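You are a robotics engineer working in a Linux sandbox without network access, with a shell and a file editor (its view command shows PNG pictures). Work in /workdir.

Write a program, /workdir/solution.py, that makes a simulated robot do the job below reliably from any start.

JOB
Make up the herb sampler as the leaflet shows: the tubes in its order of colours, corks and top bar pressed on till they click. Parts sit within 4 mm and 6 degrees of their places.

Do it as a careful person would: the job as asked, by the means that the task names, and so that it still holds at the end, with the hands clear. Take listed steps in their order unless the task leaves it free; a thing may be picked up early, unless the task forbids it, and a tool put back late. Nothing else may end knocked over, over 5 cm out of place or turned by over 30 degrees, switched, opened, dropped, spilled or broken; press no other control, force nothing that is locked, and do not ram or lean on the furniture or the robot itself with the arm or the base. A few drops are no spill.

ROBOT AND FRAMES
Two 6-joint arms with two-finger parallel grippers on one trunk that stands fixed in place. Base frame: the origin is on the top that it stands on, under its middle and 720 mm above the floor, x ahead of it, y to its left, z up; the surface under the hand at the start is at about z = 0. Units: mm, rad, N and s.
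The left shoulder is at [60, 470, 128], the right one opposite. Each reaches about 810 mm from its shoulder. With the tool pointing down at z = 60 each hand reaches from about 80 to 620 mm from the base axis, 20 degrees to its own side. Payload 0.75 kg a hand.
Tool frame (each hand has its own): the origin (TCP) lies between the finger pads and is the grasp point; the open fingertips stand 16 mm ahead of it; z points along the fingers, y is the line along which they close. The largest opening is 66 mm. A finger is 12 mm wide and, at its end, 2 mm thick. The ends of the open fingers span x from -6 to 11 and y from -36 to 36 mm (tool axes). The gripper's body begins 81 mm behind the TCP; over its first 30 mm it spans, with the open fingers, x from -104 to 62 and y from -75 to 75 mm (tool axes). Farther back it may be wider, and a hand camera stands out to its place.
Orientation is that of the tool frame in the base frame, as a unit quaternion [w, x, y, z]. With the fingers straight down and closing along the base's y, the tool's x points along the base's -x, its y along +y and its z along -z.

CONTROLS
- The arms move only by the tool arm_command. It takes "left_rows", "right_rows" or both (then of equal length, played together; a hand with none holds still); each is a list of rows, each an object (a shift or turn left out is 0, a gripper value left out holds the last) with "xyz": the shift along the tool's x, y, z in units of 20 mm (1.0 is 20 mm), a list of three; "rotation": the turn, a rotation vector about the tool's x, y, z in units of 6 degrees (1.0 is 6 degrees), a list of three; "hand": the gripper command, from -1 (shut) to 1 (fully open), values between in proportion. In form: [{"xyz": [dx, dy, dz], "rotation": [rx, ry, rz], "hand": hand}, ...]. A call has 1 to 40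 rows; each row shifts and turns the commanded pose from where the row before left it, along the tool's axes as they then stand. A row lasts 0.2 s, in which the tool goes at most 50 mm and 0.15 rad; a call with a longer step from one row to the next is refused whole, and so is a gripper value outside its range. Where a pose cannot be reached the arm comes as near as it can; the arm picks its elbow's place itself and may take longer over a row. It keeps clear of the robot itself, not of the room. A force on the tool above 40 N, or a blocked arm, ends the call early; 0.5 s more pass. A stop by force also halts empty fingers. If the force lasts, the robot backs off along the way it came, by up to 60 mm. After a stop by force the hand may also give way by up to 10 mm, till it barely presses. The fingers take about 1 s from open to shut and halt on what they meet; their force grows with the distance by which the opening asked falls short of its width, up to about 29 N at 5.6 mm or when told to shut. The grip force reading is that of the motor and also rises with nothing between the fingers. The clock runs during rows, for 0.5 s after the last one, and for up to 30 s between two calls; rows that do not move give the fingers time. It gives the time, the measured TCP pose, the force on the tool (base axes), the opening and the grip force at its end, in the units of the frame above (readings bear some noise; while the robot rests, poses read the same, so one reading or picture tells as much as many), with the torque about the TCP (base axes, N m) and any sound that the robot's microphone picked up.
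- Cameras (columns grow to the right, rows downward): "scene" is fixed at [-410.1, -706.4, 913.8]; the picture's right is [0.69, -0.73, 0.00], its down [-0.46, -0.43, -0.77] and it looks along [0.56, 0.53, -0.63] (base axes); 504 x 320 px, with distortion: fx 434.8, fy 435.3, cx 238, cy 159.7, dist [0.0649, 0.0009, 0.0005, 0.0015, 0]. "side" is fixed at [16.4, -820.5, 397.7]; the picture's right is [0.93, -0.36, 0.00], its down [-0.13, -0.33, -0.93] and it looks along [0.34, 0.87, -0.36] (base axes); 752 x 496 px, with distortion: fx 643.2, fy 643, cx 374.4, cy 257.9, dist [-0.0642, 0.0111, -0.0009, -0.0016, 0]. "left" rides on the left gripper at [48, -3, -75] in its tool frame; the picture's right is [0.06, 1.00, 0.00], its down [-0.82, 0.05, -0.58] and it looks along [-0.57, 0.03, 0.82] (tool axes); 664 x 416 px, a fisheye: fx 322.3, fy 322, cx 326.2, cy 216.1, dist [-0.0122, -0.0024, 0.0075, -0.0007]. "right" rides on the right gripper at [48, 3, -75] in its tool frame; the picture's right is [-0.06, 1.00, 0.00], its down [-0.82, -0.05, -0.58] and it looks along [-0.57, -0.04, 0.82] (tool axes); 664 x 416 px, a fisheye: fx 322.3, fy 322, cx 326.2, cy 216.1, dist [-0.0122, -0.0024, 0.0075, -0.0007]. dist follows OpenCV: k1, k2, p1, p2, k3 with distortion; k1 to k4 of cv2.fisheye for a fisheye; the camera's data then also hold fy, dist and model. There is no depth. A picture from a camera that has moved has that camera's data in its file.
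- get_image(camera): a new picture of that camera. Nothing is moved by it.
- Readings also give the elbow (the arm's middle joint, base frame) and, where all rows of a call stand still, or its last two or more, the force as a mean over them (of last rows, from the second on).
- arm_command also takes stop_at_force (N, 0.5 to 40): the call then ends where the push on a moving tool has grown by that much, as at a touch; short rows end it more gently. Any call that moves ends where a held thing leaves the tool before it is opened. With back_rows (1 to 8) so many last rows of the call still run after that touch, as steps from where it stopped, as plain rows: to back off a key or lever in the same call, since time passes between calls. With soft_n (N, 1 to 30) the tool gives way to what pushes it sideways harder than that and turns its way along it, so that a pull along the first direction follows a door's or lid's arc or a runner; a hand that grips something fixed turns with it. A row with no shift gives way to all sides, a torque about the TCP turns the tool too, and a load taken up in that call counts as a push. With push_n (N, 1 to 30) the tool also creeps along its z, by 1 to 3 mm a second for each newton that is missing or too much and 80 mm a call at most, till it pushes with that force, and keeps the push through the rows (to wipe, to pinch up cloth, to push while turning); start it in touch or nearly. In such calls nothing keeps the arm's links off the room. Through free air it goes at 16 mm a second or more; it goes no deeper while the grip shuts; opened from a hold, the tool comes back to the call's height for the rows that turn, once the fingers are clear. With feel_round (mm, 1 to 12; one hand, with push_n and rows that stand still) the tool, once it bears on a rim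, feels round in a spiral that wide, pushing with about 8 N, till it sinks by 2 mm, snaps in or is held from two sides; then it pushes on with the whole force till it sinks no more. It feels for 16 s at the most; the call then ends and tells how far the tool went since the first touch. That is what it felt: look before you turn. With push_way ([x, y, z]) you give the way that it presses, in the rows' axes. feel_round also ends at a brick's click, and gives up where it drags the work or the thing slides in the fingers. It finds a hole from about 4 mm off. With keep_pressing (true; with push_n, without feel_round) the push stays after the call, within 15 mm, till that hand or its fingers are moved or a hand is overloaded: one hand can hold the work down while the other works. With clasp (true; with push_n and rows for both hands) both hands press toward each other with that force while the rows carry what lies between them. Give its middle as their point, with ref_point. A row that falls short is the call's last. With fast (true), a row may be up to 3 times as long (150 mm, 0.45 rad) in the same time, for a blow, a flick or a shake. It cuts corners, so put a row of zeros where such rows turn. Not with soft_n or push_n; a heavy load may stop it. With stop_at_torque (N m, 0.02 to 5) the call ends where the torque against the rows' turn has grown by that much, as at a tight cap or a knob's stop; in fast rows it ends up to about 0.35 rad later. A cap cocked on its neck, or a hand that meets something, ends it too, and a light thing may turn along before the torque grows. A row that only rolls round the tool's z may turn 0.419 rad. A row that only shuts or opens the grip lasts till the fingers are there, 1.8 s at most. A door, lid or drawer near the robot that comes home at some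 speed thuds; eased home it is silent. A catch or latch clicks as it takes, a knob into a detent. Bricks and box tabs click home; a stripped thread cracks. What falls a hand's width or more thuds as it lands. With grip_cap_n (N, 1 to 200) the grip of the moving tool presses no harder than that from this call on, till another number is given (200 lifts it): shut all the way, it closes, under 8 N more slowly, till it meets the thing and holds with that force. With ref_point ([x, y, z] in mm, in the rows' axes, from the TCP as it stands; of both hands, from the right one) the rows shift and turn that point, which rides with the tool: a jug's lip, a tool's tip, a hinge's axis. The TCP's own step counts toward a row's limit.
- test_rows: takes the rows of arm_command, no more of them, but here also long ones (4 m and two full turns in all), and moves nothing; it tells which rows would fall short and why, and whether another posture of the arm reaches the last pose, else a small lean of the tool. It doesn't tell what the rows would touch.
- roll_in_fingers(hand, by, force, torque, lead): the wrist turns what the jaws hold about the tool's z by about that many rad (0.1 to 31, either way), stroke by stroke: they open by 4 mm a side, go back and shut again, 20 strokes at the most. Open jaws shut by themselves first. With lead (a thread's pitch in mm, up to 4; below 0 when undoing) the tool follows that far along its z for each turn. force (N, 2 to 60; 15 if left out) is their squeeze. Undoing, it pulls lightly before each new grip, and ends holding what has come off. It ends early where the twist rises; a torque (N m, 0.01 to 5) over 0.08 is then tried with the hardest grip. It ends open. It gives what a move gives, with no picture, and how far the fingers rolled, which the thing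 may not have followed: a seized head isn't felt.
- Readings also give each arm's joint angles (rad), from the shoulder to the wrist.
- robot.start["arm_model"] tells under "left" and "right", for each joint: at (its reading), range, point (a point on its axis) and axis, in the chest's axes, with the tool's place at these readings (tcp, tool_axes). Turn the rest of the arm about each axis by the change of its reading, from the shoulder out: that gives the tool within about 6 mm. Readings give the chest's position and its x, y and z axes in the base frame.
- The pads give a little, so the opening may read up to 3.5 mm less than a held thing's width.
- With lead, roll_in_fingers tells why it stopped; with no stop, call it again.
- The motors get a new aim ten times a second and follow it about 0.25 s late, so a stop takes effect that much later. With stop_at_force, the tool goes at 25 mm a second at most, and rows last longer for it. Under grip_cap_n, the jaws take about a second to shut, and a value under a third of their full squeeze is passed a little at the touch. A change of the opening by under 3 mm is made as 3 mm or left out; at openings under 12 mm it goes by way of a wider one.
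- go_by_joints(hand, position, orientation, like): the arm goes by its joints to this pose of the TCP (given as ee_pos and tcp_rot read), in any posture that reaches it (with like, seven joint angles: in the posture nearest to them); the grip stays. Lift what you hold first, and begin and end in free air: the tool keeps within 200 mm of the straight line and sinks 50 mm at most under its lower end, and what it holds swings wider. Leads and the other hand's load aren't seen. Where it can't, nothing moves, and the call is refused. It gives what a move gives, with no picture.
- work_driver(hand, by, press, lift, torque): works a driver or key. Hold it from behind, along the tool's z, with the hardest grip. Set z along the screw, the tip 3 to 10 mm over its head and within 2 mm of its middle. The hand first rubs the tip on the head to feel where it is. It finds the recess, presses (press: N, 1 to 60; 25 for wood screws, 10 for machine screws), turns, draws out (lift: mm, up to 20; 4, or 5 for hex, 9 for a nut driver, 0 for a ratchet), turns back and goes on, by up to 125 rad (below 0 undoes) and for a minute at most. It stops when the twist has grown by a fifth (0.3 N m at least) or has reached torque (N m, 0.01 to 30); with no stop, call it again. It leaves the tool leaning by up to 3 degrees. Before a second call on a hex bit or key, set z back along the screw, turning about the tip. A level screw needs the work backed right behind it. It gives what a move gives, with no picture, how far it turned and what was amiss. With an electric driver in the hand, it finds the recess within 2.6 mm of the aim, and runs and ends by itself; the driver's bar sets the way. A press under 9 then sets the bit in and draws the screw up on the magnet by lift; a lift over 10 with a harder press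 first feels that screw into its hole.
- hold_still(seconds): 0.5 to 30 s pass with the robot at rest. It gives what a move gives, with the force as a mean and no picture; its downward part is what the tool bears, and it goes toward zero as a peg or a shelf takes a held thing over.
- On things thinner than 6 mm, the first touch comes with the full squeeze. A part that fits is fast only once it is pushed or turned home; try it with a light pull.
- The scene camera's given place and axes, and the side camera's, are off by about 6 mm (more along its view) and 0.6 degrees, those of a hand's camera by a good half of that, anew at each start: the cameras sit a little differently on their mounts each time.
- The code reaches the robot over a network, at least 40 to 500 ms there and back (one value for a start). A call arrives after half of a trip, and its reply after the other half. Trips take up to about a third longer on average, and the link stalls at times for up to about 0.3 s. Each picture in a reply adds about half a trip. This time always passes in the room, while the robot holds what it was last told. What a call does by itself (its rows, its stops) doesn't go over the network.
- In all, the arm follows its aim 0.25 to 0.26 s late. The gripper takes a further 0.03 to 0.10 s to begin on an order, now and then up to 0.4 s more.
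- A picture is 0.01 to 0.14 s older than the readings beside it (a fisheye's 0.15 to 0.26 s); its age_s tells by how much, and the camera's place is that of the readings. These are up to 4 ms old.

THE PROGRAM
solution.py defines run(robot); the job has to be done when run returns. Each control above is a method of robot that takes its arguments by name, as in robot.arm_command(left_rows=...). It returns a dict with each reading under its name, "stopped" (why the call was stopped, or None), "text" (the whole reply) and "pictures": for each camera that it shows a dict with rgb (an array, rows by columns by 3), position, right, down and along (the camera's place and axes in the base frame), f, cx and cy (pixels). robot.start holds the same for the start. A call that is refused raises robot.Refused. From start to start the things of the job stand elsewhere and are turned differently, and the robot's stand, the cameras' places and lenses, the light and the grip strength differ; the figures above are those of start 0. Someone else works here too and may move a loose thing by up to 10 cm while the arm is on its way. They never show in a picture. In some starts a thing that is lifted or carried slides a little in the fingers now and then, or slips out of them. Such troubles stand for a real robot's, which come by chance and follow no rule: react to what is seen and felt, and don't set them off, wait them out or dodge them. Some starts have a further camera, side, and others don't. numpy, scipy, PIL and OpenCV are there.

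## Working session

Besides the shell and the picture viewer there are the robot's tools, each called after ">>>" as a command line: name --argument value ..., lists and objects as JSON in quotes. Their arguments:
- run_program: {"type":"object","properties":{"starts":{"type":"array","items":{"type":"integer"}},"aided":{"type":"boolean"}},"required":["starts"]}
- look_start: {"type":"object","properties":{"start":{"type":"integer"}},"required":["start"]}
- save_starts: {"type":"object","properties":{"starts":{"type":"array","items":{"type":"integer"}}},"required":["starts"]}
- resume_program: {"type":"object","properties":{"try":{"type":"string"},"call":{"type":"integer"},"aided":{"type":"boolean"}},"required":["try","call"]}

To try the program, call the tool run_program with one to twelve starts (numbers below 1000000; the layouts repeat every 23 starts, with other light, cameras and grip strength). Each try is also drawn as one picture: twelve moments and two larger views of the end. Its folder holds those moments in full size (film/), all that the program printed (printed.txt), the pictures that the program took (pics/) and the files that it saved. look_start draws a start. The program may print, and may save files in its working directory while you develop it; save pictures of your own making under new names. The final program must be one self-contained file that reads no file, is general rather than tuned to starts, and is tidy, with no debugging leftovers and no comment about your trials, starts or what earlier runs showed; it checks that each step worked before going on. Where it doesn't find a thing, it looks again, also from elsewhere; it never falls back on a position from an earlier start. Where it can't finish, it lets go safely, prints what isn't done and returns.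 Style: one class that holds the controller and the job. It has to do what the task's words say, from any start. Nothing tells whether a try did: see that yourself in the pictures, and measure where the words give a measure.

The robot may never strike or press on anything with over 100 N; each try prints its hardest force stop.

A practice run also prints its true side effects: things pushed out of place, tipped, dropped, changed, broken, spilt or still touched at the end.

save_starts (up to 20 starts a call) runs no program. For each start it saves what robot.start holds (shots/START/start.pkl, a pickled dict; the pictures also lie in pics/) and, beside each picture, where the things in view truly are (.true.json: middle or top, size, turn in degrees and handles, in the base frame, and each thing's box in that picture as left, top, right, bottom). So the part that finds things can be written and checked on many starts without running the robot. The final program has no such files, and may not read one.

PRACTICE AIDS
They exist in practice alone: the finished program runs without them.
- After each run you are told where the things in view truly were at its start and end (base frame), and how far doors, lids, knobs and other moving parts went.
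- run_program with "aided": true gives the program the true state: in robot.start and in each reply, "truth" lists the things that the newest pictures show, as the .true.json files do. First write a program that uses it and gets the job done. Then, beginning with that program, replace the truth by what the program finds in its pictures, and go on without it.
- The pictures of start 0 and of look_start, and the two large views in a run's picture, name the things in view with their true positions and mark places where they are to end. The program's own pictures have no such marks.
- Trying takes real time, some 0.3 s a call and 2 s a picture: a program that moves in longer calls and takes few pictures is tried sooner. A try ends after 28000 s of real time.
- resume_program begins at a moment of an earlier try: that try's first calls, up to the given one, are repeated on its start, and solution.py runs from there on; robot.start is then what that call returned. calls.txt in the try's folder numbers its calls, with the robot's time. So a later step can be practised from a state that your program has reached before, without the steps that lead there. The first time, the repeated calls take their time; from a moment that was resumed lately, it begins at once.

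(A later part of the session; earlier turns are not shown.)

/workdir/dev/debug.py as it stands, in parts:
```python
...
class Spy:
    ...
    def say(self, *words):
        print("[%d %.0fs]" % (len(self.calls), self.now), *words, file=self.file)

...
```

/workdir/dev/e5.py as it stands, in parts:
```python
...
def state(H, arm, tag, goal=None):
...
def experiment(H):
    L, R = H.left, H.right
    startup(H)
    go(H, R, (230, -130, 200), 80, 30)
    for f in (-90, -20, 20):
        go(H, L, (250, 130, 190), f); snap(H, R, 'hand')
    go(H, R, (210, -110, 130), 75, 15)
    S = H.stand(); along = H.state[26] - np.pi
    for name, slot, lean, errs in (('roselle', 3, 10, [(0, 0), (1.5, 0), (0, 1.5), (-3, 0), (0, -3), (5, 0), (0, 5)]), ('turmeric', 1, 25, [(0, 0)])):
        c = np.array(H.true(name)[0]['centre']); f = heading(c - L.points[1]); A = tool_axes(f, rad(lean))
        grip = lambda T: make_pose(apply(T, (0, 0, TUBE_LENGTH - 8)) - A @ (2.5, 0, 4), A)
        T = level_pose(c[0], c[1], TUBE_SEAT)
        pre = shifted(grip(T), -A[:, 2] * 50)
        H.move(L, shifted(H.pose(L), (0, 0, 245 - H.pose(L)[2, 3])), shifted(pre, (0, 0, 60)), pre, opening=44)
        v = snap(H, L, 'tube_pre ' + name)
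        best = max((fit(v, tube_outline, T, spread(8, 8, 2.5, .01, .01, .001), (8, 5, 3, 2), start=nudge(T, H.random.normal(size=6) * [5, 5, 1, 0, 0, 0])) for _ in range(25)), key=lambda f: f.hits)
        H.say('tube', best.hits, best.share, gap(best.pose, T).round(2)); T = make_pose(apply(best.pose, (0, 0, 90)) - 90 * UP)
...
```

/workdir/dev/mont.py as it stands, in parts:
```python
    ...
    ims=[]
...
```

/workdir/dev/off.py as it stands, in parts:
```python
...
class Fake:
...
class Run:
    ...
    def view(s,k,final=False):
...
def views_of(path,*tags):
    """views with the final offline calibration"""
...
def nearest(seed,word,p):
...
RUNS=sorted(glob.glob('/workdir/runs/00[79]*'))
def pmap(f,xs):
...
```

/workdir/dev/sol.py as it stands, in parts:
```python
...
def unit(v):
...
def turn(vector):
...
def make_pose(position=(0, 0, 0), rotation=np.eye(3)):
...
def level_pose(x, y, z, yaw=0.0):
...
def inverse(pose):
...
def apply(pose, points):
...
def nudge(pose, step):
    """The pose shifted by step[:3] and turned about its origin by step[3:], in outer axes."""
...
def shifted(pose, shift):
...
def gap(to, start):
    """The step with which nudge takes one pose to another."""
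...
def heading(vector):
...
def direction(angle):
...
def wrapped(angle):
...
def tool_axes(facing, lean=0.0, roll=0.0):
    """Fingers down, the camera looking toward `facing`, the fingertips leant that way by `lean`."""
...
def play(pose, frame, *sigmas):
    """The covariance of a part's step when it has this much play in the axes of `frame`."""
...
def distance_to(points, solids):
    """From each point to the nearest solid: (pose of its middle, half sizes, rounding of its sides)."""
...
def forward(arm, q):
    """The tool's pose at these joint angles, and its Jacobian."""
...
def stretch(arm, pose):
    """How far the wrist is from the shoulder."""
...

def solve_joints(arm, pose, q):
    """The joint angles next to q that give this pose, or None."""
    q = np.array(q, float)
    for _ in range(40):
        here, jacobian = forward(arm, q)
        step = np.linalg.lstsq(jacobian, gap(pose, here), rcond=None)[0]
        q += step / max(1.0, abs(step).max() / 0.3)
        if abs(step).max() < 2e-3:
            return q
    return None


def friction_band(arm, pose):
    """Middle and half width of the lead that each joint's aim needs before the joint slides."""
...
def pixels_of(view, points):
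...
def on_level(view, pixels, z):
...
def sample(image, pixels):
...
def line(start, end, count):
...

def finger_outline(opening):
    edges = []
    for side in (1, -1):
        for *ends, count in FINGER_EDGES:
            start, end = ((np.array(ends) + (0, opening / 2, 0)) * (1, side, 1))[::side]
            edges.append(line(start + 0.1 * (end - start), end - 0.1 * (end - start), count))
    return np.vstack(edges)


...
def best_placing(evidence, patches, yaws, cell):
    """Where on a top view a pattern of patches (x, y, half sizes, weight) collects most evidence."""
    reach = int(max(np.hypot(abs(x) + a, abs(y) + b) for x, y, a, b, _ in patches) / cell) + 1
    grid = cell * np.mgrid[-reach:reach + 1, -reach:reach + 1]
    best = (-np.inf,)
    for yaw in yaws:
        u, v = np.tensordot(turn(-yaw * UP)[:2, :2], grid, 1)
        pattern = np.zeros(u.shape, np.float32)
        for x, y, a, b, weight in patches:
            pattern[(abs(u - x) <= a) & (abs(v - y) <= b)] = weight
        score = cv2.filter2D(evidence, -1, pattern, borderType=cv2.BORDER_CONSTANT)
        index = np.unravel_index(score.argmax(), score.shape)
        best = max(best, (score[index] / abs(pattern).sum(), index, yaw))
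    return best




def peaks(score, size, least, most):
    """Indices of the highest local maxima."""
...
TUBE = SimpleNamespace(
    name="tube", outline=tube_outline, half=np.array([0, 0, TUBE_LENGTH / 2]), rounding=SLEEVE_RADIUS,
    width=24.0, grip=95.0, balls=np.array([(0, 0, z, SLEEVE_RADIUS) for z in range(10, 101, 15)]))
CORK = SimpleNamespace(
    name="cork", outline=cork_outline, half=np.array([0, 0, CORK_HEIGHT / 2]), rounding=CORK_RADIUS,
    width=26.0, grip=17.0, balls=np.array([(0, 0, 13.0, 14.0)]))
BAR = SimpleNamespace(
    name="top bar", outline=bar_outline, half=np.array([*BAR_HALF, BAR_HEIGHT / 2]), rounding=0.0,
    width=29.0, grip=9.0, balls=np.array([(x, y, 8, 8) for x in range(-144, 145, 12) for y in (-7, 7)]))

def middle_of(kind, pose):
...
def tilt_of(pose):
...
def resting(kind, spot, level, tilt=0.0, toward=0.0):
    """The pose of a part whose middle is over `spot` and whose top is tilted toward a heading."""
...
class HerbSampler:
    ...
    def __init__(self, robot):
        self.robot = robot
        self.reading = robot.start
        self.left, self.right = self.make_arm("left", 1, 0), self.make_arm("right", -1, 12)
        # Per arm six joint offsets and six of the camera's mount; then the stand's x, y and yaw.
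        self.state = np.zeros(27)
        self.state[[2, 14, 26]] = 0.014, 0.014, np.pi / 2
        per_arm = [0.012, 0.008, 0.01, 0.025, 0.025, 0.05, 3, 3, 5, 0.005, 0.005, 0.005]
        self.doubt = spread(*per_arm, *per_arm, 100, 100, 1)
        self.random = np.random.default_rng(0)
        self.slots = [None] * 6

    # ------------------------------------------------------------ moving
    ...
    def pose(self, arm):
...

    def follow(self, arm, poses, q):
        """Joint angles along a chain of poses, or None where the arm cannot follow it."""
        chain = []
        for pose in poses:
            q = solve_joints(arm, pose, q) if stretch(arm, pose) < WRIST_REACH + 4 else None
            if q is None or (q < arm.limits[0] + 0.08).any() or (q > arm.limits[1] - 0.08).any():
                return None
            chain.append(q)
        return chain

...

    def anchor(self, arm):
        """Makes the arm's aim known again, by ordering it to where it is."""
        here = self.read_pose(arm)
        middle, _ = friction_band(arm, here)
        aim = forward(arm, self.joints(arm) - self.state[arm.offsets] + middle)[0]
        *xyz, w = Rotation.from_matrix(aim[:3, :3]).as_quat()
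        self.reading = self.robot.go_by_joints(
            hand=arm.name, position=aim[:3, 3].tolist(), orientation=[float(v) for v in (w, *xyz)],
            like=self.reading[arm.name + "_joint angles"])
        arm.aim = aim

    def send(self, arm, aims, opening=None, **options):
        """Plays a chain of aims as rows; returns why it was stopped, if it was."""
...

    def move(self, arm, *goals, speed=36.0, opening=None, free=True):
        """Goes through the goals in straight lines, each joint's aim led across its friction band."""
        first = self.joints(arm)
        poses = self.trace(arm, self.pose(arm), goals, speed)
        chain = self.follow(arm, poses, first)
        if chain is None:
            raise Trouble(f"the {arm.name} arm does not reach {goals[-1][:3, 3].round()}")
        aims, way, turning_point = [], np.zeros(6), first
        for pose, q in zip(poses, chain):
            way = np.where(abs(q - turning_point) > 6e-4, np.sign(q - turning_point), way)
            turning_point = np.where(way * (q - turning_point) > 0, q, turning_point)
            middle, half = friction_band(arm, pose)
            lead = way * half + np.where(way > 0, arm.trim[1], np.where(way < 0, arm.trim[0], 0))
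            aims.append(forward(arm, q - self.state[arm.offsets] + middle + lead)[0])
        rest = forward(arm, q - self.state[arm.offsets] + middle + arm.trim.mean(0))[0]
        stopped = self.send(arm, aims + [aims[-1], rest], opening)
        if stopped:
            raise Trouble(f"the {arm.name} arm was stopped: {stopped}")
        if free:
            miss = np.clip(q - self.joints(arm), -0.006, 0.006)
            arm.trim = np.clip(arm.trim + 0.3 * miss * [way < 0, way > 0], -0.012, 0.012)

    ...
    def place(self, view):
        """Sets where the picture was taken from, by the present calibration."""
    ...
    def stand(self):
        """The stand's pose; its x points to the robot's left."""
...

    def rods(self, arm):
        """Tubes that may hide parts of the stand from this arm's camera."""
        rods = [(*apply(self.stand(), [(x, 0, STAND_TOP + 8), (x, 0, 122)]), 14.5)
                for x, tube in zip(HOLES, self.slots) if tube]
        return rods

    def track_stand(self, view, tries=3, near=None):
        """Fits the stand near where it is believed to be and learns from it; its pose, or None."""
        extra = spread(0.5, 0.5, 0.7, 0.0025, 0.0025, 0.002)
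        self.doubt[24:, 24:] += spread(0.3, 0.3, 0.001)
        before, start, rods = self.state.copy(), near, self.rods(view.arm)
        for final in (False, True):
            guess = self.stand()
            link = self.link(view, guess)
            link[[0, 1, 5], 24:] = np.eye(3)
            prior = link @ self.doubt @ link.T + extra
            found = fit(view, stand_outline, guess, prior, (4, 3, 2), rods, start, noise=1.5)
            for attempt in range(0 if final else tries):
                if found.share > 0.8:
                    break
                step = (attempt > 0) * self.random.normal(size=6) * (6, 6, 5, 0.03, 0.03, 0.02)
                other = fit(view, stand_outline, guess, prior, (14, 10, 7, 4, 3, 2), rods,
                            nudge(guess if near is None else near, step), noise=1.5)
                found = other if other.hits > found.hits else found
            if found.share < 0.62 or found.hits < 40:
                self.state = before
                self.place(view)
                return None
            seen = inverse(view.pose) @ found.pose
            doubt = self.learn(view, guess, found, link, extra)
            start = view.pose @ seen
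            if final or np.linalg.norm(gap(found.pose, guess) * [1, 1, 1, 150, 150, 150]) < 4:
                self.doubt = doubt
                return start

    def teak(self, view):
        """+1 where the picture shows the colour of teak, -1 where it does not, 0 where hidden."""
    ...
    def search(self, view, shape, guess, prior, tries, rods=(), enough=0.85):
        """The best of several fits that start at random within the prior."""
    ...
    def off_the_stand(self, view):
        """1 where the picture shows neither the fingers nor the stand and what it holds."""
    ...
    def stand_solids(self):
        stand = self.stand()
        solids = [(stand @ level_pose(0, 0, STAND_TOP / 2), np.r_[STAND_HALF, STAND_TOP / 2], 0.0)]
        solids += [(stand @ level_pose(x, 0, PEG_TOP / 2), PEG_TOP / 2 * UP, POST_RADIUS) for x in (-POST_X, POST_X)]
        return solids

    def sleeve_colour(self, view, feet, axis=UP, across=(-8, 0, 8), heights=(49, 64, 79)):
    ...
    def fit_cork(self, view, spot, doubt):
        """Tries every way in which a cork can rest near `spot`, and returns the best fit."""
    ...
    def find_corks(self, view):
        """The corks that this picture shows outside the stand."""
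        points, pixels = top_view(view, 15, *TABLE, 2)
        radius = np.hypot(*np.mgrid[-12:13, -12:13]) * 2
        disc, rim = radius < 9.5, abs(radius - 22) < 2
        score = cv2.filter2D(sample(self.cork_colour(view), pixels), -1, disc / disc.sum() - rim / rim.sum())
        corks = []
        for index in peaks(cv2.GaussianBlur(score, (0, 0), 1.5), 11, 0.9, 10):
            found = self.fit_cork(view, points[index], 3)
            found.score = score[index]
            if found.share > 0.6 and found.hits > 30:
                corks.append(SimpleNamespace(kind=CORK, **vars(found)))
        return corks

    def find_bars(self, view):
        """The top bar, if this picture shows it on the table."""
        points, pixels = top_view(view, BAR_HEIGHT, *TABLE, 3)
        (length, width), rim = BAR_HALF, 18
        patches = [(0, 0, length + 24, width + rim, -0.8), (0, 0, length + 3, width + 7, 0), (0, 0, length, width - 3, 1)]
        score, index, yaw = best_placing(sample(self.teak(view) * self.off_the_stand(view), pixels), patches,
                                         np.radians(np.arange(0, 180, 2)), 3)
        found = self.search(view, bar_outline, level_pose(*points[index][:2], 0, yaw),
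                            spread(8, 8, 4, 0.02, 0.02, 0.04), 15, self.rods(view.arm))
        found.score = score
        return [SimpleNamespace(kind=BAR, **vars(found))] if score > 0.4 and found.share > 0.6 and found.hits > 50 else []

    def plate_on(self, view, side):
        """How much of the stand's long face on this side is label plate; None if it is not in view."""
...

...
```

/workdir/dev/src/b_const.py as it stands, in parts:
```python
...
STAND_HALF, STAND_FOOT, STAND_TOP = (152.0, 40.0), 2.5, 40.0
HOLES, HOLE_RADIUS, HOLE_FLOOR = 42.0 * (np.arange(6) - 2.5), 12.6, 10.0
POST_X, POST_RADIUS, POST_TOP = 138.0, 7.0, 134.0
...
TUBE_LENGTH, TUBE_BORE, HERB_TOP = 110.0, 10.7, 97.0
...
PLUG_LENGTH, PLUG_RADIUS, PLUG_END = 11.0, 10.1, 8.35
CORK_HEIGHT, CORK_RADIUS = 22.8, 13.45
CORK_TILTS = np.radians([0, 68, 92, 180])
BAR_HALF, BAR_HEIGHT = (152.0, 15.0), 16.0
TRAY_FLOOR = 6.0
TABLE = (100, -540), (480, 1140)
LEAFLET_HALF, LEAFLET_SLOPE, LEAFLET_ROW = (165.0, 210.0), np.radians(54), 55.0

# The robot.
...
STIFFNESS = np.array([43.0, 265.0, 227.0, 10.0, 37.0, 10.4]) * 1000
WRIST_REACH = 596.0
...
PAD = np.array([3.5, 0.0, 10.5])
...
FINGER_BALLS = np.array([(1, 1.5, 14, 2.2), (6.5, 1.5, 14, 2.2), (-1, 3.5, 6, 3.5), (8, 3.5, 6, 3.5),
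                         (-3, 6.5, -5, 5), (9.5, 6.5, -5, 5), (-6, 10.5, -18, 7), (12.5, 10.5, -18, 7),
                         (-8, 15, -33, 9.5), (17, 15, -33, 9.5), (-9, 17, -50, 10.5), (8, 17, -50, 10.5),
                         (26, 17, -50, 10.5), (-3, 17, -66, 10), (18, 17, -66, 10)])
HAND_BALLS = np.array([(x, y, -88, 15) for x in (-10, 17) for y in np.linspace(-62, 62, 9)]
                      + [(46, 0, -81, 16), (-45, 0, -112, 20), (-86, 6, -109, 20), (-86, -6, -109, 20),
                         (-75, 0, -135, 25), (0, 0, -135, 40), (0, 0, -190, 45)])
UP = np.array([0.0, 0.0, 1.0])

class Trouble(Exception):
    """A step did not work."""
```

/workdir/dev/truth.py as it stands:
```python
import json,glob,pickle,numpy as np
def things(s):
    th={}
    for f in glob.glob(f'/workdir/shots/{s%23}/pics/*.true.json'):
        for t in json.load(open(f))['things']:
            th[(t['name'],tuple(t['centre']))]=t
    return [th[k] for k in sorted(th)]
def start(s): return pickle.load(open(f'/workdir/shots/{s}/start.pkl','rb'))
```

```bash
cd /workdir/dev; cat > t29.py <<'E'
from off import *
def one(p):
    out=[];s=''
    for H,v in views_of(p,'leaflet','bar','stand','farside'):
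        ts=H.find_bars(v)
        s+=' %s%s:'%(v.arm.name[0],v.tag[-1])
        for t in ts:
            tr,d=nearest(v.seed,'top bar',middle_of(BAR,t.pose))
            s+='%d/%.1f/%.2f/%.2f'%(np.linalg.norm(d),np.degrees(wrapped(2*(heading(t.pose[:3,0])-np.radians(tr['yaw'])))/2),t.share,t.score)
        if v.arm.name=='left' and v.tag in('stand2','farside'):
            for side in (1,-1):
                r=H.plate_on(v,side)
                if r: out.append('%s %d n%d h%.0f s%.2f l%.2f'%(v.tag,side,len(r[0]),*[np.median(x) for x in r]))
    return p[-7:]+s+'\n     '+str([t['yaw'] for t in truth.things(v.seed) if 'teak' in t['name']])+' | '.join(out)
print('\n'.join(pmap(one,RUNS)))
E
python3 t29.py
```

```text
_start0 l0:6/-0.8/1.00/0.60 l1:6/-0.9/0.99/0.95 l2:59/-0.4/0.87/0.59 lt:6/-0.7/0.99/0.94 le:6/-0.8/0.99/0.99 r0:7/-0.5/1.00/0.67 r1:6/-0.7/0.99/0.89 r2:6/-0.5/1.00/0.67 rr:5/-0.8/0.97/0.93
     [88.0]stand2 1 n93 h26 s0.44 l0.66 | farside -1 n53 h40 s0.23 l0.83
_start5 l0: l1:9/1.7/0.95/0.59 l2:5/0.6/0.93/0.62 lt:5/0.8/0.98/0.88 le:4/1.0/0.97/0.90 r0:5/0.9/0.93/0.55 r1:5/1.1/0.99/0.88 r2:6/0.8/0.90/0.57 rr:4/0.9/0.97/0.99
     [-102.0]stand2 1 n93 h48 s0.18 l0.76
_start1 l0: l1:3/-0.2/0.94/0.98 l2: lt:3/0.0/1.00/0.93 le:7/0.2/0.94/0.99 r0:3/0.2/0.97/0.46 r1:2/0.2/0.99/0.92 r2:
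     [-90.0]stand2 1 n93 h48 s0.19 l0.70 | farside -1 n81 h26 s0.36 l0.56
start10 l0:3/0.4/0.91/0.61 l1:2/0.4/0.97/0.84 l2: lt:3/0.7/0.95/0.87 le: r0: r1:4/0.6/0.98/0.93 r2:
     [-95.0]stand2 1 n93 h45 s0.19 l0.62
start11 l0: l1:16/0.8/0.89/0.85 l2: lt:7/-0.5/0.88/0.78 le:6/-0.5/0.99/0.99 r0: r1:7/-0.2/0.91/0.99 r2:
     [100.0]stand2 1 n93 h26 s0.41 l0.61 | farside -1 n75 h42 s0.17 l0.98
start12 l0: l1:3/-0.2/0.99/0.99 l2:2/-0.2/0.99/0.54 lt:3/-0.2/0.97/0.99 le:2/-0.3/0.99/0.99 r0:3/-0.2/0.99/0.81 r1:2/-0.2/0.97/0.87 r2:2/-0.6/0.92/0.47
     [100.0]stand2 1 n93 h25 s0.46 l0.62 | farside -1 n93 h45 s0.17 l0.71
start15 l0:10/0.5/0.98/0.70 l1:10/0.1/0.97/0.94 l2:12/0.6/0.97/0.72 lt:12/0.8/0.99/0.99 le:10/0.3/0.99/0.85 r0:10/0.2/0.91/0.51 r1:10/0.4/0.98/0.99 r2:24/0.7/0.79/0.70
     [-85.0]stand2 1 n93 h44 s0.20 l0.74 | farside -1 n69 h26 s0.37 l0.47
_start2 l0:1/-0.9/0.98/0.71 l1:0/-0.9/1.00/0.90 l2:1/-1.2/0.95/0.62 lt:1/-0.5/1.00/0.99 le:1/-0.5/0.98/0.80 r0:1/-0.7/0.98/0.45 r1:3/-0.0/0.93/0.99 r2:1/-1.5/0.83/0.53
     [-94.0]stand2 1 n93 h40 s0.22 l0.81
start20 l0:21/0.1/0.72/0.53 l1:1/0.1/0.95/0.80 l2:4/0.4/0.73/0.52 lt:1/0.5/0.98/0.89 le:2/0.3/0.95/0.89 r0:31/0.2/0.83/0.43 r1:2/0.4/0.94/0.83 r2:2/0.2/0.78/0.50
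     [-92.0]stand2 1 n84 h43 s0.19 l0.74
start22 l0:3/-1.2/0.87/0.43 l1:3/-0.8/0.96/0.86 l2:36/-1.4/0.69/0.54 lt:1/-0.7/0.99/0.83 le:2/-0.7/0.99/0.99 r0: r1:2/-0.5/0.97/0.91 r2:53/-1.3/0.68/0.57
     [-93.0]stand2 1 n93 h47 s0.18 l0.75
_start4 l0:3/0.1/1.00/0.66 l1:6/0.3/0.99/0.88 l2:2/-0.2/0.96/0.81 lt:2/0.1/1.00/0.99 le:5/0.4/0.97/0.99 r0:4/0.0/0.93/0.66 r1:6/-0.5/0.99/0.89 r2:3/-0.2/0.94/0.80
     [57.0]stand2 1 n93 h24 s0.41 l0.69
_start6 l0:63/0.9/0.79/0.61 l1:10/0.7/0.96/0.87 l2:8/1.0/0.97/0.80 lt:9/0.9/1.00/0.99 le:9/1.1/0.98/0.87 r0:10/0.9/0.99/0.55 r1:10/1.2/0.98/0.95 r2:9/0.7/1.00/0.81
     [-121.0]stand2 1 n93 h45 s0.18 l0.69
_start8 l0:1/0.6/0.98/0.79 l1:1/0.5/0.99/0.96 l2:1/1.1/0.97/0.58 lt:1/0.9/0.99/0.97 le:1/0.7/0.96/0.76 r0: r1:1/0.7/0.99/0.95 r2:2/1.6/0.81/0.47
     [-81.0]stand2 1 n93 h43 s0.20 l0.90 | farside -1 n93 h26 s0.39 l0.57
_start9 l0:7/0.3/0.98/0.73 l1:7/0.3/0.98/0.94 l2:6/0.4/0.97/0.62 lt:6/0.6/1.00/0.99 le:6/0.4/0.95/0.84 r0:6/0.5/0.91/0.46 r1:3/0.7/0.92/0.94 r2:5/0.3/0.92/0.66
     [-81.0]stand2 1 n93 h58 s0.16 l0.99 | farside -1 n93 h27 s0.36 l0.49
```

```bash
cd /workdir/dev; python3 - <<'E'
s=open('src/f_find.py').read()
a=s.index("    def plate_on(")
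s=s[:a]+'''    def plate_in_front(self, view):
        """Whether the stand's face toward the camera bears the label plate; None if that is unclear."""
        side = np.sign(apply(inverse(self.stand()), view.pose[:3, 3])[1])
        face = apply(self.stand(), [(x, side * STAND_HALF[1], z) for x in range(-90, 91, 6) for z in (17, 21, 25)])
        pixels, outward = pixels_of(view, face), side * self.stand()[:3, 1]
        seen = (sample(view.clear, pixels) > 0.9) & (unit(view.pose[:3, 3] - face) @ outward > 0.2)
        if seen.sum() < 30:
            return None
        share = np.mean(sample(self.teak(view), pixels[seen]) > 0)
        return None if 0.35 < share < 0.65 else bool(share < 0.5)

    def read_leaflet(self, view, tubes):
        """The tubes in the order of the leaflet's finished picture, from its left; None if unseen."""
        maps, spots, free = [], [], self.off_the_stand(view)
        for tube in tubes:
            off = np.degrees(wrapped(np.radians(view.hue) - heading(tube.colour)))
            shows = np.clip(view.saturation, 0, 0.6) * np.exp(-(off / 16) ** 4) * free
            shows = cv2.GaussianBlur(shows.astype(np.float32), (0, 0), 2.0)
            maps.append(cv2.dilate(shows, np.ones((3, 3))))
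            spots += [index[::-1] for index in peaks(cv2.GaussianBlur(shows, (0, 0), 2.5), 11, 0.12, 25)]
        best, order = 0.24, None
        for ends in product(*(on_level(view, np.reshape(spots, (-1, 2)), z) for z in LEAFLET_ROW[:, 2])):
            if 70 < np.linalg.norm(ends[0] - ends[1]) < 105 and unit(ends[0] - ends[1])[1] > 0.7:
                row = pixels_of(view, np.linspace(*ends, 6))
                table = np.transpose([sample(shows, row) for shows in maps])
                match = linear_sum_assignment(np.log(table + 0.01), maximize=True)
                score = (table[match].min() + table[match].mean()) / 2
                if table[match].min() > 0.12 and score > best:
                    best, order, found = score, [tubes[k] for k in match[1]], np.array(ends)
        if order:
            axes = turn((heading(found[0] - found[1]) - heading(LEAFLET_ROW[0] - LEAFLET_ROW[1])) * UP)
            guess = make_pose((found - LEAFLET_ROW @ axes.T).mean(0), axes)
            prior = play(guess, make_pose(found.mean(0)), 8, 8, 3, 0.01, 0.01, 0.06)
            sheet = self.search(view, leaflet_outline, guess, prior, 20)
            self.leaflet = sheet.pose if sheet.share > 0.6 else guess
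            self.dbg = guess, sheet.share, best
        return order

'''
s=s.replace("if score > 0.4 and found.share > 0.6 and found.hits > 50","if score > 0.7 and found.share > 0.75 and found.hits > 50").replace("        found.score = score\n","")
open('src/f_find.py','w').write(s)
s=open('src/b_const.py').read()
s=s.replace("LEAFLET_HALF, LEAFLET_SLOPE, LEAFLET_ROW = (165.0, 210.0), np.radians(54), 55.0\n","""# The leaflet leans away along its x. LEAFLET_ROW are the first and last sleeve of its finished picture.
LEAFLET_LENGTH, LEAFLET_WIDTH, LEAFLET_SLOPE = 328.0, 420.0, np.radians(54)
LEAFLET_ROW = np.array([(48.0, 65.0, 66.0), (40.0, -20.0, 55.0)])
""")
open('src/b_const.py','w').write(s)
s=open('src/c_geom.py').read()
s=s.replace("def finger_outline(","""def leaflet_outline(eye):
    corners = np.array([(0, LEAFLET_WIDTH / 2, 1), (0, -LEAFLET_WIDTH / 2, 1)])
    rise = 0.6 * LEAFLET_LENGTH * np.array([np.cos(LEAFLET_SLOPE), 0, np.sin(LEAFLET_SLOPE)])
    return np.vstack([line(*corners, 60)] + [line(corner, corner + rise, 25) for corner in corners])


def finger_outline(""")
open('src/c_geom.py','w').write(s)
E
cat src/*.py > sol.py
cat > t30.py <<'E'
from off import *
def one(p):
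    out=[];tubes=[SimpleNamespace(colour=direction(np.radians(h))[:2]) for h in (113,-2,46,-130,23,-77)]
    for H,v in views_of(p,'leaflet','stand','bar','corks'):
        o=H.read_leaflet(v,tubes)
        f=lambda P:'%d,%d,%d'%(*apply(P,(96.5,0,0))[:2],np.degrees(heading(P[:3,0]))-90)
        if o: out.append('%s%s %s %s>%s %.2f %.2f'%(v.arm.name[0],v.tag[-1],'ok' if all(a is b for a,b in zip(o,tubes)) else 'WRONG',f(H.dbg[0]),f(H.leaflet),*H.dbg[1:]))
        if v.tag=='stand2': out.append('plate %s'%H.plate_in_front(v))
    return p[-7:]+str([(t['centre'][:2],t['yaw']) for t in truth.things(v.seed) if 'leaflet' in t['name']])+' | '.join(out)
print('\n'.join(pmap(one,RUNS)))
E
python3 t30.py
```

```text
_start0[]l0 ok 616,-27,-91>622,-24,-90 0.93 0.33 | l1 ok 616,-27,-90>621,-33,-90 0.95 0.34 | l2 ok 621,-27,-90>622,-24,-90 0.86 0.33 | plate False | r0 ok 616,-23,-91>622,-22,-90 0.87 0.31 | r1 ok 617,-20,-90>621,-21,-90 0.90 0.32 | r2 ok 622,-24,-92>623,-26,-90 0.91 0.32 | plate False | rr ok 615,-18,-90>620,-17,-90 0.86 0.33
_start5[]l0 ok 621,-51,-90>627,-49,-90 0.92 0.31 | l1 ok 620,-53,-89>624,-57,-90 0.90 0.31 | l2 ok 628,-55,-91>630,-49,-89 0.90 0.31 | plate True | r0 ok 623,-49,-90>625,-59,-90 0.87 0.30 | r2 ok 629,-48,-91>631,-43,-90 0.83 0.30 | plate True
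_start1[([586.0, -9.0], -79.0)]l0 ok 584,-7,-78>590,-6,-79 1.00 0.34 | l1 ok 584,-11,-77>590,-16,-79 0.92 0.33 | l2 ok 586,-9,-79>588,-7,-80 0.85 0.34 | plate True | lt ok 584,-8,-79>589,-2,-79 0.87 0.39 | r0 ok 584,-6,-79>589,-4,-79 0.88 0.34 | r1 ok 584,-4,-78>586,-9,-79 0.88 0.34 | r2 ok 587,-8,-80>593,-9,-79 0.84 0.33 | plate True
start10[([602.0, -83.0], -95.0)]l1 ok 604,-86,-94>608,-91,-95 0.93 0.31 | l2 ok 608,-82,-94>612,-78,-95 0.85 0.32 | plate True | lt ok 604,-82,-93>605,-83,-94 0.95 0.39 | r0 ok 603,-78,-94>609,-80,-94 0.88 0.34 | r1 ok 602,-76,-94>607,-77,-94 0.87 0.35 | r2 ok 608,-79,-95>611,-82,-94 0.84 0.33 | plate True
start11[]l0 ok 619,72,-92>623,73,-91 0.87 0.32 | l2 ok 619,71,-93>623,72,-92 0.89 0.30 | plate False | r2 ok 621,75,-93>624,74,-91 0.86 0.28 | plate False
start12[]l0 ok 620,35,-88>625,27,-89 0.93 0.31 | plate False | plate False
start15[]l0 ok 612,43,-93>616,41,-94 0.83 0.31 | l2 ok 615,43,-94>620,46,-94 0.86 0.30 | plate True | plate True
_start2[]l0 ok 603,148,-94>608,147,-94 0.88 0.30 | plate True | plate True
start20[]l0 ok 604,-63,-91>610,-60,-91 0.91 0.30 | l1 ok 606,-64,-90>609,-68,-91 0.87 0.29 | l2 ok 608,-62,-91>611,-57,-90 0.83 0.28 | plate True | lt ok 604,-60,-90>605,-61,-91 0.95 0.37 | r0 ok 606,-57,-89>611,-59,-91 0.90 0.33 | r1 ok 605,-56,-91>609,-57,-91 0.92 0.34 | r2 ok 609,-59,-90>613,-58,-91 0.84 0.32 | plate True
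start22[([595.0, 17.0], -83.0)]l0 ok 588,12,-83>594,15,-83 0.91 0.33 | l2 ok 593,12,-84>596,8,-84 0.86 0.32 | plate True | r1 ok 589,19,-83>594,21,-83 0.88 0.31 | r2 ok 592,15,-85>596,12,-84 0.87 0.30 | plate True
_start4[]l0 ok 613,-10,-87>618,-6,-87 0.94 0.30 | l2 ok 619,-9,-85>623,-15,-86 0.85 0.30 | plate False | lt ok 613,-7,-86>617,-5,-87 0.90 0.38 | plate None
_start6[]l0 ok 593,36,-90>599,31,-91 0.86 0.36 | l2 ok 598,38,-91>600,37,-91 0.89 0.34 | plate True | r1 ok 592,43,-90>597,45,-91 0.88 0.29 | r2 ok 591,38,-91>593,31,-91 0.92 0.30 | plate None
_start8[]plate True | plate True
_start9[]l0 ok 613,190,-89>617,199,-90 0.71 0.30 | plate True | lt ok 613,192,-90>618,183,-90 0.68 0.31 | plate True
```

```bash
cd /workdir/dev; python3 - <<'E'
s=open('src/c_geom.py').read()
a=s.index("def leaflet_outline(");b=s.index("def finger_outline(")
s=s[:a]+s[b:]
s=s.replace('''def solve_joints(''','''def twist(arm, pose):
    """How far the hand faces to the left of the line from the shoulder."""
    return wrapped(heading(pose[:3, 1]) - np.pi / 2 - heading(pose[:3, 3] - arm.points[1]))


def lean_of(pose):
    return float(np.arctan2(-pose[2, 0], -pose[2, 2]))


def backed(pose, distance):
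    return shifted(pose, -distance * pose[:3, 2])


def trace(arm, start, goal, speed, ease=True):
    """The poses of a straight move, `speed` mm apart at the most, that starts and ends gently."""
    swing = wrapped(heading(goal[:3, 3] - arm.points[1]) - heading(start[:3, 3] - arm.points[1]))
    yaw = twist(arm, goal) - twist(arm, start) + swing
    step = gap(make_pose(goal[:3, 3], turn(-yaw * UP) @ goal[:3, :3]), start)
    length = max(np.linalg.norm(step[:3]) / speed, (np.linalg.norm(step[3:]) + abs(yaw)) / min(0.125, speed / 120))
    rows = np.arange(int(length + (3.2 if ease else 1)))
    paces = np.minimum(1, np.minimum((rows + 1) / 2, 0.15 * 2.4 ** np.minimum(rows[::-1], 3))) ** ease
    return [nudge(nudge(start, part * step), np.r_[0, 0, 0, 0, 0, part * yaw])
            for part in np.cumsum(paces) / paces.sum()]


def follow(arm, poses, q=None):
    """Joint angles along a chain of poses, or None where the arm cannot follow it."""
    if q is None:
        q = arm.at.copy()
        q[0] += wrapped(heading(poses[0][:3, 3] - arm.points[1]) - heading(arm.tool[:3, 3] - arm.points[1]))
        q[5] += twist(arm, arm.tool) - twist(arm, poses[0])
    chain = []
    for pose in poses:
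        q = solve_joints(arm, pose, q) if stretch(arm, pose) < WRIST_REACH + 4 else None
        if q is None or (q < arm.limits[0] + 0.08).any() or (q > arm.limits[1] - 0.08).any() or q[4] < 0.2:
            return None
        chain.append(q)
    return chain


def solve_joints(''')
s=s.replace("    return best\n\n\n\n\n","    return best\n\n\n")
s+='''

def solid_of(kind, pose):
    return pose @ make_pose(kind.half * UP), kind.half, kind.rounding


def spins(pose, count=24):
    """A pose and the same turned about its own z, in equal steps."""
    return [pose @ level_pose(0, 0, 0, 2 * np.pi * k / count) for k in range(count)]


def hand_balls(opening):
    finger = FINGER_BALLS + (0, opening / 2, 0, 0)
    return np.vstack([finger, finger * (1, -1, 1, 1), HAND_BALLS])


def room(poses, balls, solids):
    """For each tool pose, the least distance from the balls to the solids and, but for fingers, the table."""
    poses, fingers = np.array(poses), 2 * len(FINGER_BALLS)
    points = balls[:, :3] @ poses[..., :3, :3].swapaxes(-1, -2) + poses[..., None, :3, 3]
    distances = distance_to(points, solids)
    distances[..., fingers:] = np.minimum(distances[..., fingers:], points[..., fingers:, 2] - TRAY_FLOOR)
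    return (distances - balls[:, 3]).min(-1)
'''
open('src/c_geom.py','w').write(s)

s=open('src/d_ctrl.py').read()
a=s.index("    def follow(");b=s.index("    def anchor(")
s=s[:a]+s[b:]
s=s.replace('''        poses = self.trace(arm, self.pose(arm), goals, speed)
        chain = self.follow(arm, poses, first)
''','''        poses = [pose for leg in zip((self.pose(arm), *goals), goals) for pose in trace(arm, *leg, speed)]
        chain = follow(arm, poses, first)
''').replace("speed=36.0","speed=32.0")
s=s.replace("        self.slots = [None] * 6\n","""        self.parts, self.fixtures = [], {}
        self.slots, self.corked, self.bar_on = [None] * 6, [False] * 6, False
""")
s+='''    def press(self, arm, force):
        """Pushes straight down with this force, by leading each soft joint as far as that takes."""
        q = self.joints(arm)
        here, jacobian = forward(arm, q)
        lead = friction_band(arm, here)[0] + jacobian[2] * -force / STIFFNESS
        aim = forward(arm, q - self.state[arm.offsets] + lead)[0]
        steps = [nudge(arm.aim, part * gap(aim, arm.aim)) for part in (0.33, 0.67, 1, 1)]
        stopped = self.send(arm, steps)
        clicked = "click" in self.reading["text"]
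        if stopped:
            self.anchor(arm)
        return clicked

'''
open('src/d_ctrl.py','w').write(s)

s=open('src/e_see.py').read()
a=s.index("    def rods(");b=s.index("    def track_stand(")
s=s[:a]+'''    def rods(self):
        """What may hide parts of the stand: the things in it, and those in the hands."""
        things = [(arm.load.kind, self.pose(arm) @ arm.load.held) for arm in (self.left, self.right) if arm.load]
        return [(*apply(pose, kind.balls[[0, -1], :3] * (1, 0, 1)), kind.shadow) for kind, pose in things + self.fitted()]

    def fitted(self):
        """Kind and pose of each part that has been put in its place."""
        seats = [(TUBE, x, HOLE_FLOOR) for x, tube in zip(HOLES, self.slots) if tube]
        seats += [(CORK, x, CORK_SEAT) for x, corked in zip(HOLES, self.corked) if corked]
        seats += [(BAR, 0, POST_TOP)] * self.bar_on
        return [(kind, self.stand() @ level_pose(x, 0, z)) for kind, x, z in seats]

'''+s[b:]
s=s.replace("self.rods(view.arm)","self.rods()")
open('src/e_see.py','w').write(s)

s=open('src/c_geom.py').read()
s=s.replace("    width=24.0, grip=95.0, balls","    width=24.0, grip=98.0, shadow=14.5, balls").replace("width=26.0, grip=17.0, balls=np.array([(0, 0, 13.0, 14.0)])","width=26.0, grip=17.0, shadow=15.0, balls=np.array([(0, 0, 10.0, 11.0), (0, 0, 14.0, 14.0)])").replace("width=29.0, grip=9.0, balls","width=29.0, grip=10.0, shadow=18.0, balls")
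open('src/c_geom.py','w').write(s)

s=open('src/f_find.py').read()
s=s.replace("self.rods(view.arm)","self.rods()")
s=s.replace("        return solids\n","        return solids + [solid_of(*part) for part in self.fitted()]\n")
a=s.index("            guess = make_pose((found - LEAFLET_ROW");b=s.index("        return order")
s=s[:a]+'''            sheet = make_pose((found - LEAFLET_ROW @ axes.T).mean(0), axes @ turn((0, -LEAFLET_SLOPE, 0)))
            half = np.array([LEAFLET_LENGTH / 2, LEAFLET_WIDTH / 2, 30])
            self.fixtures["leaflet"] = sheet @ make_pose(half * (1, 0, -1)), half, 0.0
'''+s[b:]
a=s.index("        for index in peaks(cv2.GaussianBlur(score, (0, 0), 1.5), 11");b=s.index("    def find_bars")
s=s[:a]+'''        score *= np.linalg.norm(points - view.pose[:3, 3], axis=2) < 420
        score *= distance_to(points + 25 * UP, [*self.fixtures.values()]) > 10
        for index in peaks(cv2.GaussianBlur(score, (0, 0), 1.5), 11, 1.1, 10):
            found = self.fit_cork(view, points[index], 3)
            if found.share > 0.76 and found.hits > 30:
                corks.append(SimpleNamespace(kind=CORK, **vars(found)))
        return corks

'''+s[b:]
open('src/f_find.py','w').write(s)

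s=open('src/b_const.py').read()
s=s.replace("CORK_TILTS =","CORK_SEAT = HOLE_FLOOR + TUBE_LENGTH - PLUG_LENGTH\nCORK_TILTS =")
s=s.replace("UP = np.array","""POLE = (60.0, 0.0), 55.0
# Where the left hand looks from: x, y, z, facing and lean (degrees). The right hand's are mirrored.
PARKING = (290, 370, 240, 0, 0)
STAND_VIEWS = ((250, 90, 250, 0, 0), (310, 150, 220, -50, 0), (200, 50, 200, -10, 15),
               (220, 170, 230, -10, 10), (330, 70, 220, -30, 5), (190, 100, 190, -20, 25))
LEAFLET_VIEWS = ((370, 60, 200, 0, 40), (250, 90, 250, 0, 0), (370, 190, 200, 0, 40),
                 (320, 10, 200, -15, 35), (330, 300, 200, -10, 35))
TABLE_VIEWS = ((310, 330, 250, 0, 0), (250, 350, 230, 0, 15), (380, 210, 220, 0, 0), (300, 440, 230, -40, 10),
               (380, 350, 220, -20, 0), (260, 230, 230, 30, 10), (310, 150, 220, -50, 0), (250, 90, 250, 0, 0),
               (370, 40, 210, -10, 22), (190, 230, 230, -30, 0), (190, 90, 230, -70, 0), (430, 150, 210, -80, 10))
UP = np.array""")
open('src/b_const.py','w').write(s)
E
cat > src/g_plan.py <<'E'
    # ------------------------------------------------------------ planning

    def other(self, arm):
        return self.right if arm is self.left else self.left

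    def solids(self, without=None):
        """All that stands on the table."""
        solids = [(level_pose(*POLE[0], 0), 900 * UP, POLE[1]), *self.fixtures.values(), *self.stand_solids()]
        return solids + [solid_of(part.kind, part.pose) for part in self.parts if part is not without]

    def travel(self, arm, goal, opening=None):
        """Goes to a pose by the shortest of some ways over and in front of things that keeps clear of them."""
        here, load = self.pose(arm), arm.load
        balls = hand_balls(max(self.opening(arm), opening or 0))
        if load:
            balls = np.vstack([balls, np.c_[apply(load.held, load.kind.balls[:, :3]), load.kind.balls[:, 3]]])
        solids = self.solids() + [(self.pose(self.other(arm)) @ make_pose((-20, 0, -115)), np.array([85, 76, 130]), 0.0)]
        ends = np.array([here[:3, 3], goal[:3, 3]])
        tight = room([here, goal], balls, solids) - 1.5

        def clear(corners):
            poses = np.array([pose for leg in zip(corners, corners[1:]) for pose in trace(arm, *leg, 9, False)])
            need = np.minimum(14, (tight + 0.1 * np.linalg.norm(poses[:, None, :3, 3] - ends, axis=2)).min(1))
            return (room(poses, balls, solids) > need).all() and follow(arm, poses[::-3])

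        def ways_out(pose):
            ways = [[pose]]
            for up, back in product((0, 40, 90, 140), (0, 70, 130)):
                way = [pose] + [shifted(pose, up * UP)] * (up > 0) + [shifted(pose, (-back, 0, up))] * (back > 0)
                ways += [way] if len(way) > 1 and clear(way) else []
            return ways

        def length(way):
            return sum(np.linalg.norm(gap(*leg)[:3]) + 25 for leg in zip(way, way[1:]))

        for out, into in sorted(product(ways_out(here), ways_out(goal)), key=lambda pair: length(pair[0] + pair[1][::-1])):
            if clear([out[-1], into[-1]]):
                return self.move(arm, *out[1:], *into[::-1], opening=opening)
        raise Trouble(f"the {arm.name} arm finds no free way to {goal[:3, 3].round()}")

    def choose(self, arm, tools, opening, solids, rise, steepest):
        """Cost and index of the best tool pose that can be reached, left along the tool and risen from."""
        chains = [[tool, backed(tool, 25), backed(tool, 50), shifted(tool, rise * UP)] for tool in tools]
        fair = [k for k, tool in enumerate(tools) if abs(lean_of(tool)) < steepest and abs(twist(arm, tool)) < 1.9
                and max(stretch(arm, pose) for pose in chains[k]) < WRIST_REACH - 6]
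        options = []
        for k, space in zip(fair, room([chains[k] for k in fair], hand_balls(opening), solids).min(1) if fair else ()):
            cost = ((lean_of(tools[k]) - 0.2) / 0.25) ** 2 + (twist(arm, tools[k]) / 0.8) ** 2
            cost += max(0, 12 - space) ** 2 / 8 + max(0, stretch(arm, chains[k][-1]) - 550) / 20
            options += [(cost, k)] if space > 2 else []
        for cost, k in sorted(options):
            chain = follow(arm, chains[k])
            if chain and min(q[4] for q in chain) > 0.3:
                return cost, k
        return None

    def grip(self, part, facing, lean, roll=0.0):
        """The tool pose that takes hold of a part, and how the part then sits in the tool."""
        point, axes = apply(part.pose, part.kind.grip * UP), tool_axes(facing, lean)
        tips = hand_balls(0)[:2]
        floor = 1.5 + (TRAY_FLOOR if part.kind is CORK and tilt_of(part.pose) < 2.6 else 0)
        point[2] = max(point[2], floor - ((tips[:, :3] - PAD) @ axes[2] - tips[:, 3]).min() + 12 * abs(roll))
        held = inverse(make_pose(point - axes @ PAD, axes)) @ part.pose
        if part.kind is not BAR:
            held = held @ level_pose(0, 0, 0, heading(held[1, :3]) - np.pi / 2)
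        axes = tool_axes(facing, lean, roll)
        return make_pose(point - axes @ PAD, axes), held

    def long_way(self, part):
        """The heading across which a part has to be gripped; None if any will do."""
        axis = part.pose[:3, 0 if part.kind is BAR else 2]
        return heading(axis) if abs(axis[2]) < 0.8 else None

    def plan(self, part, targets, rise, steepest):
        """The best arm and grip with which to take a part to one of the target poses, or None."""
        plans, solids, kind, along = [], self.solids(part), part.kind, self.long_way(part)
        for arm, lean in product((self.left, self.right), LEANS):
            ahead = heading(part.pose[:3, 3] - arm.points[1])
            groups = [ahead + np.radians(np.arange(-90, 91, 15))] if along is None else [[along], [along + np.pi]]
            for facings in groups:
                ways = list(product(facings, [lean], ROLLS if kind is BAR else [0.0]))
                tools, helds = zip(*(self.grip(part, *way) for way in ways))
                end = self.choose(arm, [target @ inverse(helds[0]) for target in targets],
                                  kind.width + LET_GO, solids, rise, steepest)
                start = end and self.choose(arm, tools, kind.width + TAKE, solids, LIFT, 1.0)
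                if start:
                    way = ways[start[1]]
                    plans.append(SimpleNamespace(cost=start[0] + end[0] + 20 * abs(way[2]), arm=arm, way=way))
        return min(plans, key=lambda plan: plan.cost, default=None)

    def free_spots(self, near):
        """Places on the table in front of the stand with room around them, nearest first."""
        grid = np.mgrid[170:291:20, -330:331:30, 10:11].reshape(3, -1).T.astype(float)
        grid = grid[distance_to(grid, self.solids()) > 60]
        spots = []
        for spot in sorted(grid, key=lambda spot: np.linalg.norm(spot - near)):
            spots += [spot] if all(np.linalg.norm(spot - taken) > 55 for taken in spots) else []
        return spots

    def plan_stopover(self, part, targets, rise, steepest):
        """A plan to set a part down so that it can go on from there, and the poses to set it in."""
        def at(pose):
            return SimpleNamespace(kind=part.kind, pose=pose)

        def standing(spot):
            return spins(resting(part.kind, spot, 0)) if part.kind is CORK else []

        spots = self.free_spots(targets[0][:3, 3])
        for spot in spots if part.kind is CORK else ():
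            plan = self.plan(part, standing(spot), LIFT, 0.95)
            if plan and self.plan(at(standing(spot)[0]), targets, rise, steepest):
                return plan, standing(spot)
        for spot in sorted(spots, key=lambda spot: np.linalg.norm(spot - part.pose[:3, 3]))[:4]:
            for toward in np.radians(np.arange(0, 360, 30)):
                poses = spins(resting(part.kind, spot, 0, CORK_TILTS[2], toward), 2)
                plan = self.plan(part, poses, LIFT, 0.95)
                if plan and (self.plan(at(poses[0]), targets, rise, steepest)
                             or self.plan(at(poses[0]), standing(spot), LIFT, 0.95)):
                    return plan, poses
        raise Trouble(f"no hand can take the {part.kind.name} to its place")

E
cat >> src/b_const.py <<'E'
E
python3 - <<'E'
s=open('/workdir/dev/src/b_const.py').read()
s=s.replace("# Where the left hand looks from","""# Grips to choose from; how much wider than a part the fingers open, and how far it is first lifted.
LEANS, ROLLS = np.radians([-48, -42, -34, -22, -10, 0, 10, 18, 26, 34, 42, 50]), np.radians([0, -7, 7, -13, 13])
TAKE, LET_GO, LIFT = 19.0, 13.0, 36.0
# Where the left hand looks from""")
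open('/workdir/dev/src/b_const.py','w').write(s)
E
cat src/*.py > sol.py
cat > sim.py <<'E'
"""planning without the robot, on the true layouts"""
from off import *
LEAF={0:(620,-24,-90),5:(625,-51,-90),1:(586,-9,-79),10:(602,-83,-95),11:(620,72,-92),12:(620,35,-88),15:(613,43,-94),2:(603,148,-94),20:(605,-60,-90),22:(595,17,-83),4:(615,-9,-87),6:(593,36,-90),9:(613,190,-90)}
class Dry(HerbSampler):
    def __init__(s,seed):
        r=Fake();r.start=truth.start(seed);super().__init__(r);s.state[:]=0;s.q={};s.op={};s.moves=[];rng=np.random.default_rng(seed)
        for arm in (s.left,s.right):
            x,y,z,f,l=PARKING;s.q[arm.name]=follow(arm,[make_pose((x,y*arm.side,z),tool_axes(0))])[0];s.op[arm.name]=66
        for t in truth.things(seed):
            c=np.array(t['centre']);n=t['name']
            if 'teak' in n: s.state[24:]=*c[:2],np.radians(t['yaw']%180);s.front=t['yaw']<0
            elif n.endswith('tube'): s.parts.append(SimpleNamespace(kind=TUBE,pose=level_pose(*c[:2],6),name=n.split()[0]))
            elif n=='cork': s.parts.append(SimpleNamespace(kind=CORK,pose=resting(CORK,c,6*(c[2]>16),np.radians(t['tilt']),rng.uniform(0,6.28))))
            elif n=='top bar': s.parts.append(SimpleNamespace(kind=BAR,pose=level_pose(*c[:2],0,np.radians(t['yaw']))))
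        x,y,yaw=LEAF.get(seed%23,(615,0,-90));a=np.radians(yaw+90);half=np.array([LEAFLET_LENGTH/2,LEAFLET_WIDTH/2,30])
        sheet=make_pose(np.array([x,y,0])-96.5*direction(a),turn(a*UP)@turn((0,-LEAFLET_SLOPE,0)));s.fixtures['leaflet']=sheet@make_pose(half*(1,0,-1)),half,0.
    def joints(s,arm): return s.q[arm.name]
    def opening(s,arm): return s.op[arm.name]
    def move(s,arm,*goals,speed=32,opening=None,free=True):
        poses=[p for leg in zip((s.pose(arm),*goals),goals) for p in trace(arm,*leg,speed)];ch=follow(arm,poses,s.q[arm.name])
        if ch is None: raise Trouble('cannot follow')
        s.q[arm.name]=ch[-1];s.moves.append(len(goals))
        if opening is not None: s.op[arm.name]=opening
E
cat > t31.py <<'E'
from sim import *
import time,sys
def one(seed):
    H=Dry(seed);out=[];t0=time.time()
    def carry(part,plan,targets,rise,steep,tag):
        arm=plan.arm;o=H.other(arm);x,y,z,f,l=PARKING;H.travel(o,make_pose((x,y*o.side,z),tool_axes(0)))
        tool,held=H.grip(part,*plan.way);H.travel(arm,backed(tool,50),part.kind.width+TAKE);H.move(arm,tool,opening=part.kind.width)
        H.parts=[p for p in H.parts if p is not part];part.held=held;arm.load=part;H.move(arm,shifted(tool,LIFT*UP))
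        c,k=H.choose(arm,[t@inverse(held) for t in targets],part.kind.width+LET_GO,H.solids(),rise,steep);end=targets[k]@inverse(held)
        H.travel(arm,shifted(end,rise*UP));n=H.moves[-1];H.move(arm,end,opening=part.kind.width+LET_GO);arm.load=None;H.move(arm,backed(end,50));part.pose=targets[k]
        out.append('%s%s%d>%d%s'%(tag,arm.name[0].upper(),round(np.degrees(plan.way[1])),round(np.degrees(lean_of(end))),'r%d'%round(np.degrees(plan.way[2])) if plan.way[2] else '')+('!%d'%plan.cost if plan.cost>25 else ''))
    try:
        names=['moringa','roselle','lemongrass','blue','turmeric','basil'];slots=[5,4,3,2,1,0] if H.front else [0,1,2,3,4,5]
        for group in ((0,1,2),(3,4,5)):
            for i in sorted(group,key=lambda i:slots[i]):
                part=[p for p in H.parts if getattr(p,'name','')==names[i]][0];T=spins(H.stand()@level_pose(HOLES[slots[i]],0,HOLE_FLOOR))
                plan=H.plan(part,T,52,.8);carry(part,plan,T,52,.8,'t');H.slots[slots[i]]=part
        for slot in (2,1,0,3,4,5):
            part=max([p for p in H.parts if p.kind is CORK],key=lambda p:(tilt_of(p.pose)<.5,p.pose[1,3]));T=spins(H.stand()@level_pose(HOLES[slot],0,CORK_SEAT))
            for k in range(4):
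                plan=H.plan(part,T,30,.48)
                if plan: carry(part,plan,T,30,.48,'c');break
                plan,P=H.plan_stopover(part,T,30,.48);carry(part,plan,P,LIFT,.95,'s' if len(P)>2 else 'y');H.parts.append(part)
            H.corked[slot]=True
        part=H.parts[0];T=spins(H.stand()@level_pose(0,0,POST_TOP),2);carry(part,H.plan(part,T,30,.5),T,30,.5,'b')
    except Exception as e: out.append(repr(e))
    return '%d %.0fs '%(seed,time.time()-t0)+' '.join(out)
print('\n'.join(pmap(one,[int(a) for a in sys.argv[1:]] or range(23))))
E
python3 -c "
from sim import *
H=Dry(0);print(H.left.limits.round(2),H.left.at, H.q)"; timeout 550 python3 t31.py 0 1 4 6
```

```text
[[-3.05 -1.82  0.03 -3.05 -1.83 -3.05]
 [ 3.05  1.22  3.11  3.05  2.2   3.05]] [ 9.32350e-01  4.48030e-01  9.36020e-01 -5.20000e-04  1.77378e+00
  9.30780e-01] {'left': array([ 4.10058411e-01, -3.56695659e-01,  1.89532210e+00,  2.81321784e-04,
        1.60340536e+00,  4.09225158e-01]), 'right': array([ 4.10000092e-01, -3.56503357e-01,  1.89481115e+00,  3.93783334e-04,
        1.60399789e+00,  4.09331129e-01])}
0 7s tL34>34 tL18>18 tL18>18 tL10>10 tL10>10 tL10>10 cR10>10 cR10>10 cR10>10 cR18>18 cR18>18 Trouble('the right arm finds no free way to [204. 148.  62.]')
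1 14s tL10>10 tL10>10 tL10>10 tL18>18 tL10>10 tL10>10 cR18>18 cR18>18 cR10>10 sR18>18 cL10>10 sR18>18 cL10>10 yR26>4 sR-42>50!25 cL10>10 bL26>26r-13
4 4s tL18>18 tL18>18 tL18>18 tL18>18 tL10>10 Trouble('the left arm finds no free way to [332. 137. 171.]')
6 2s tL10>10 tL10>10 Trouble('the left arm finds no free way to [351. 141. 171.]')
```

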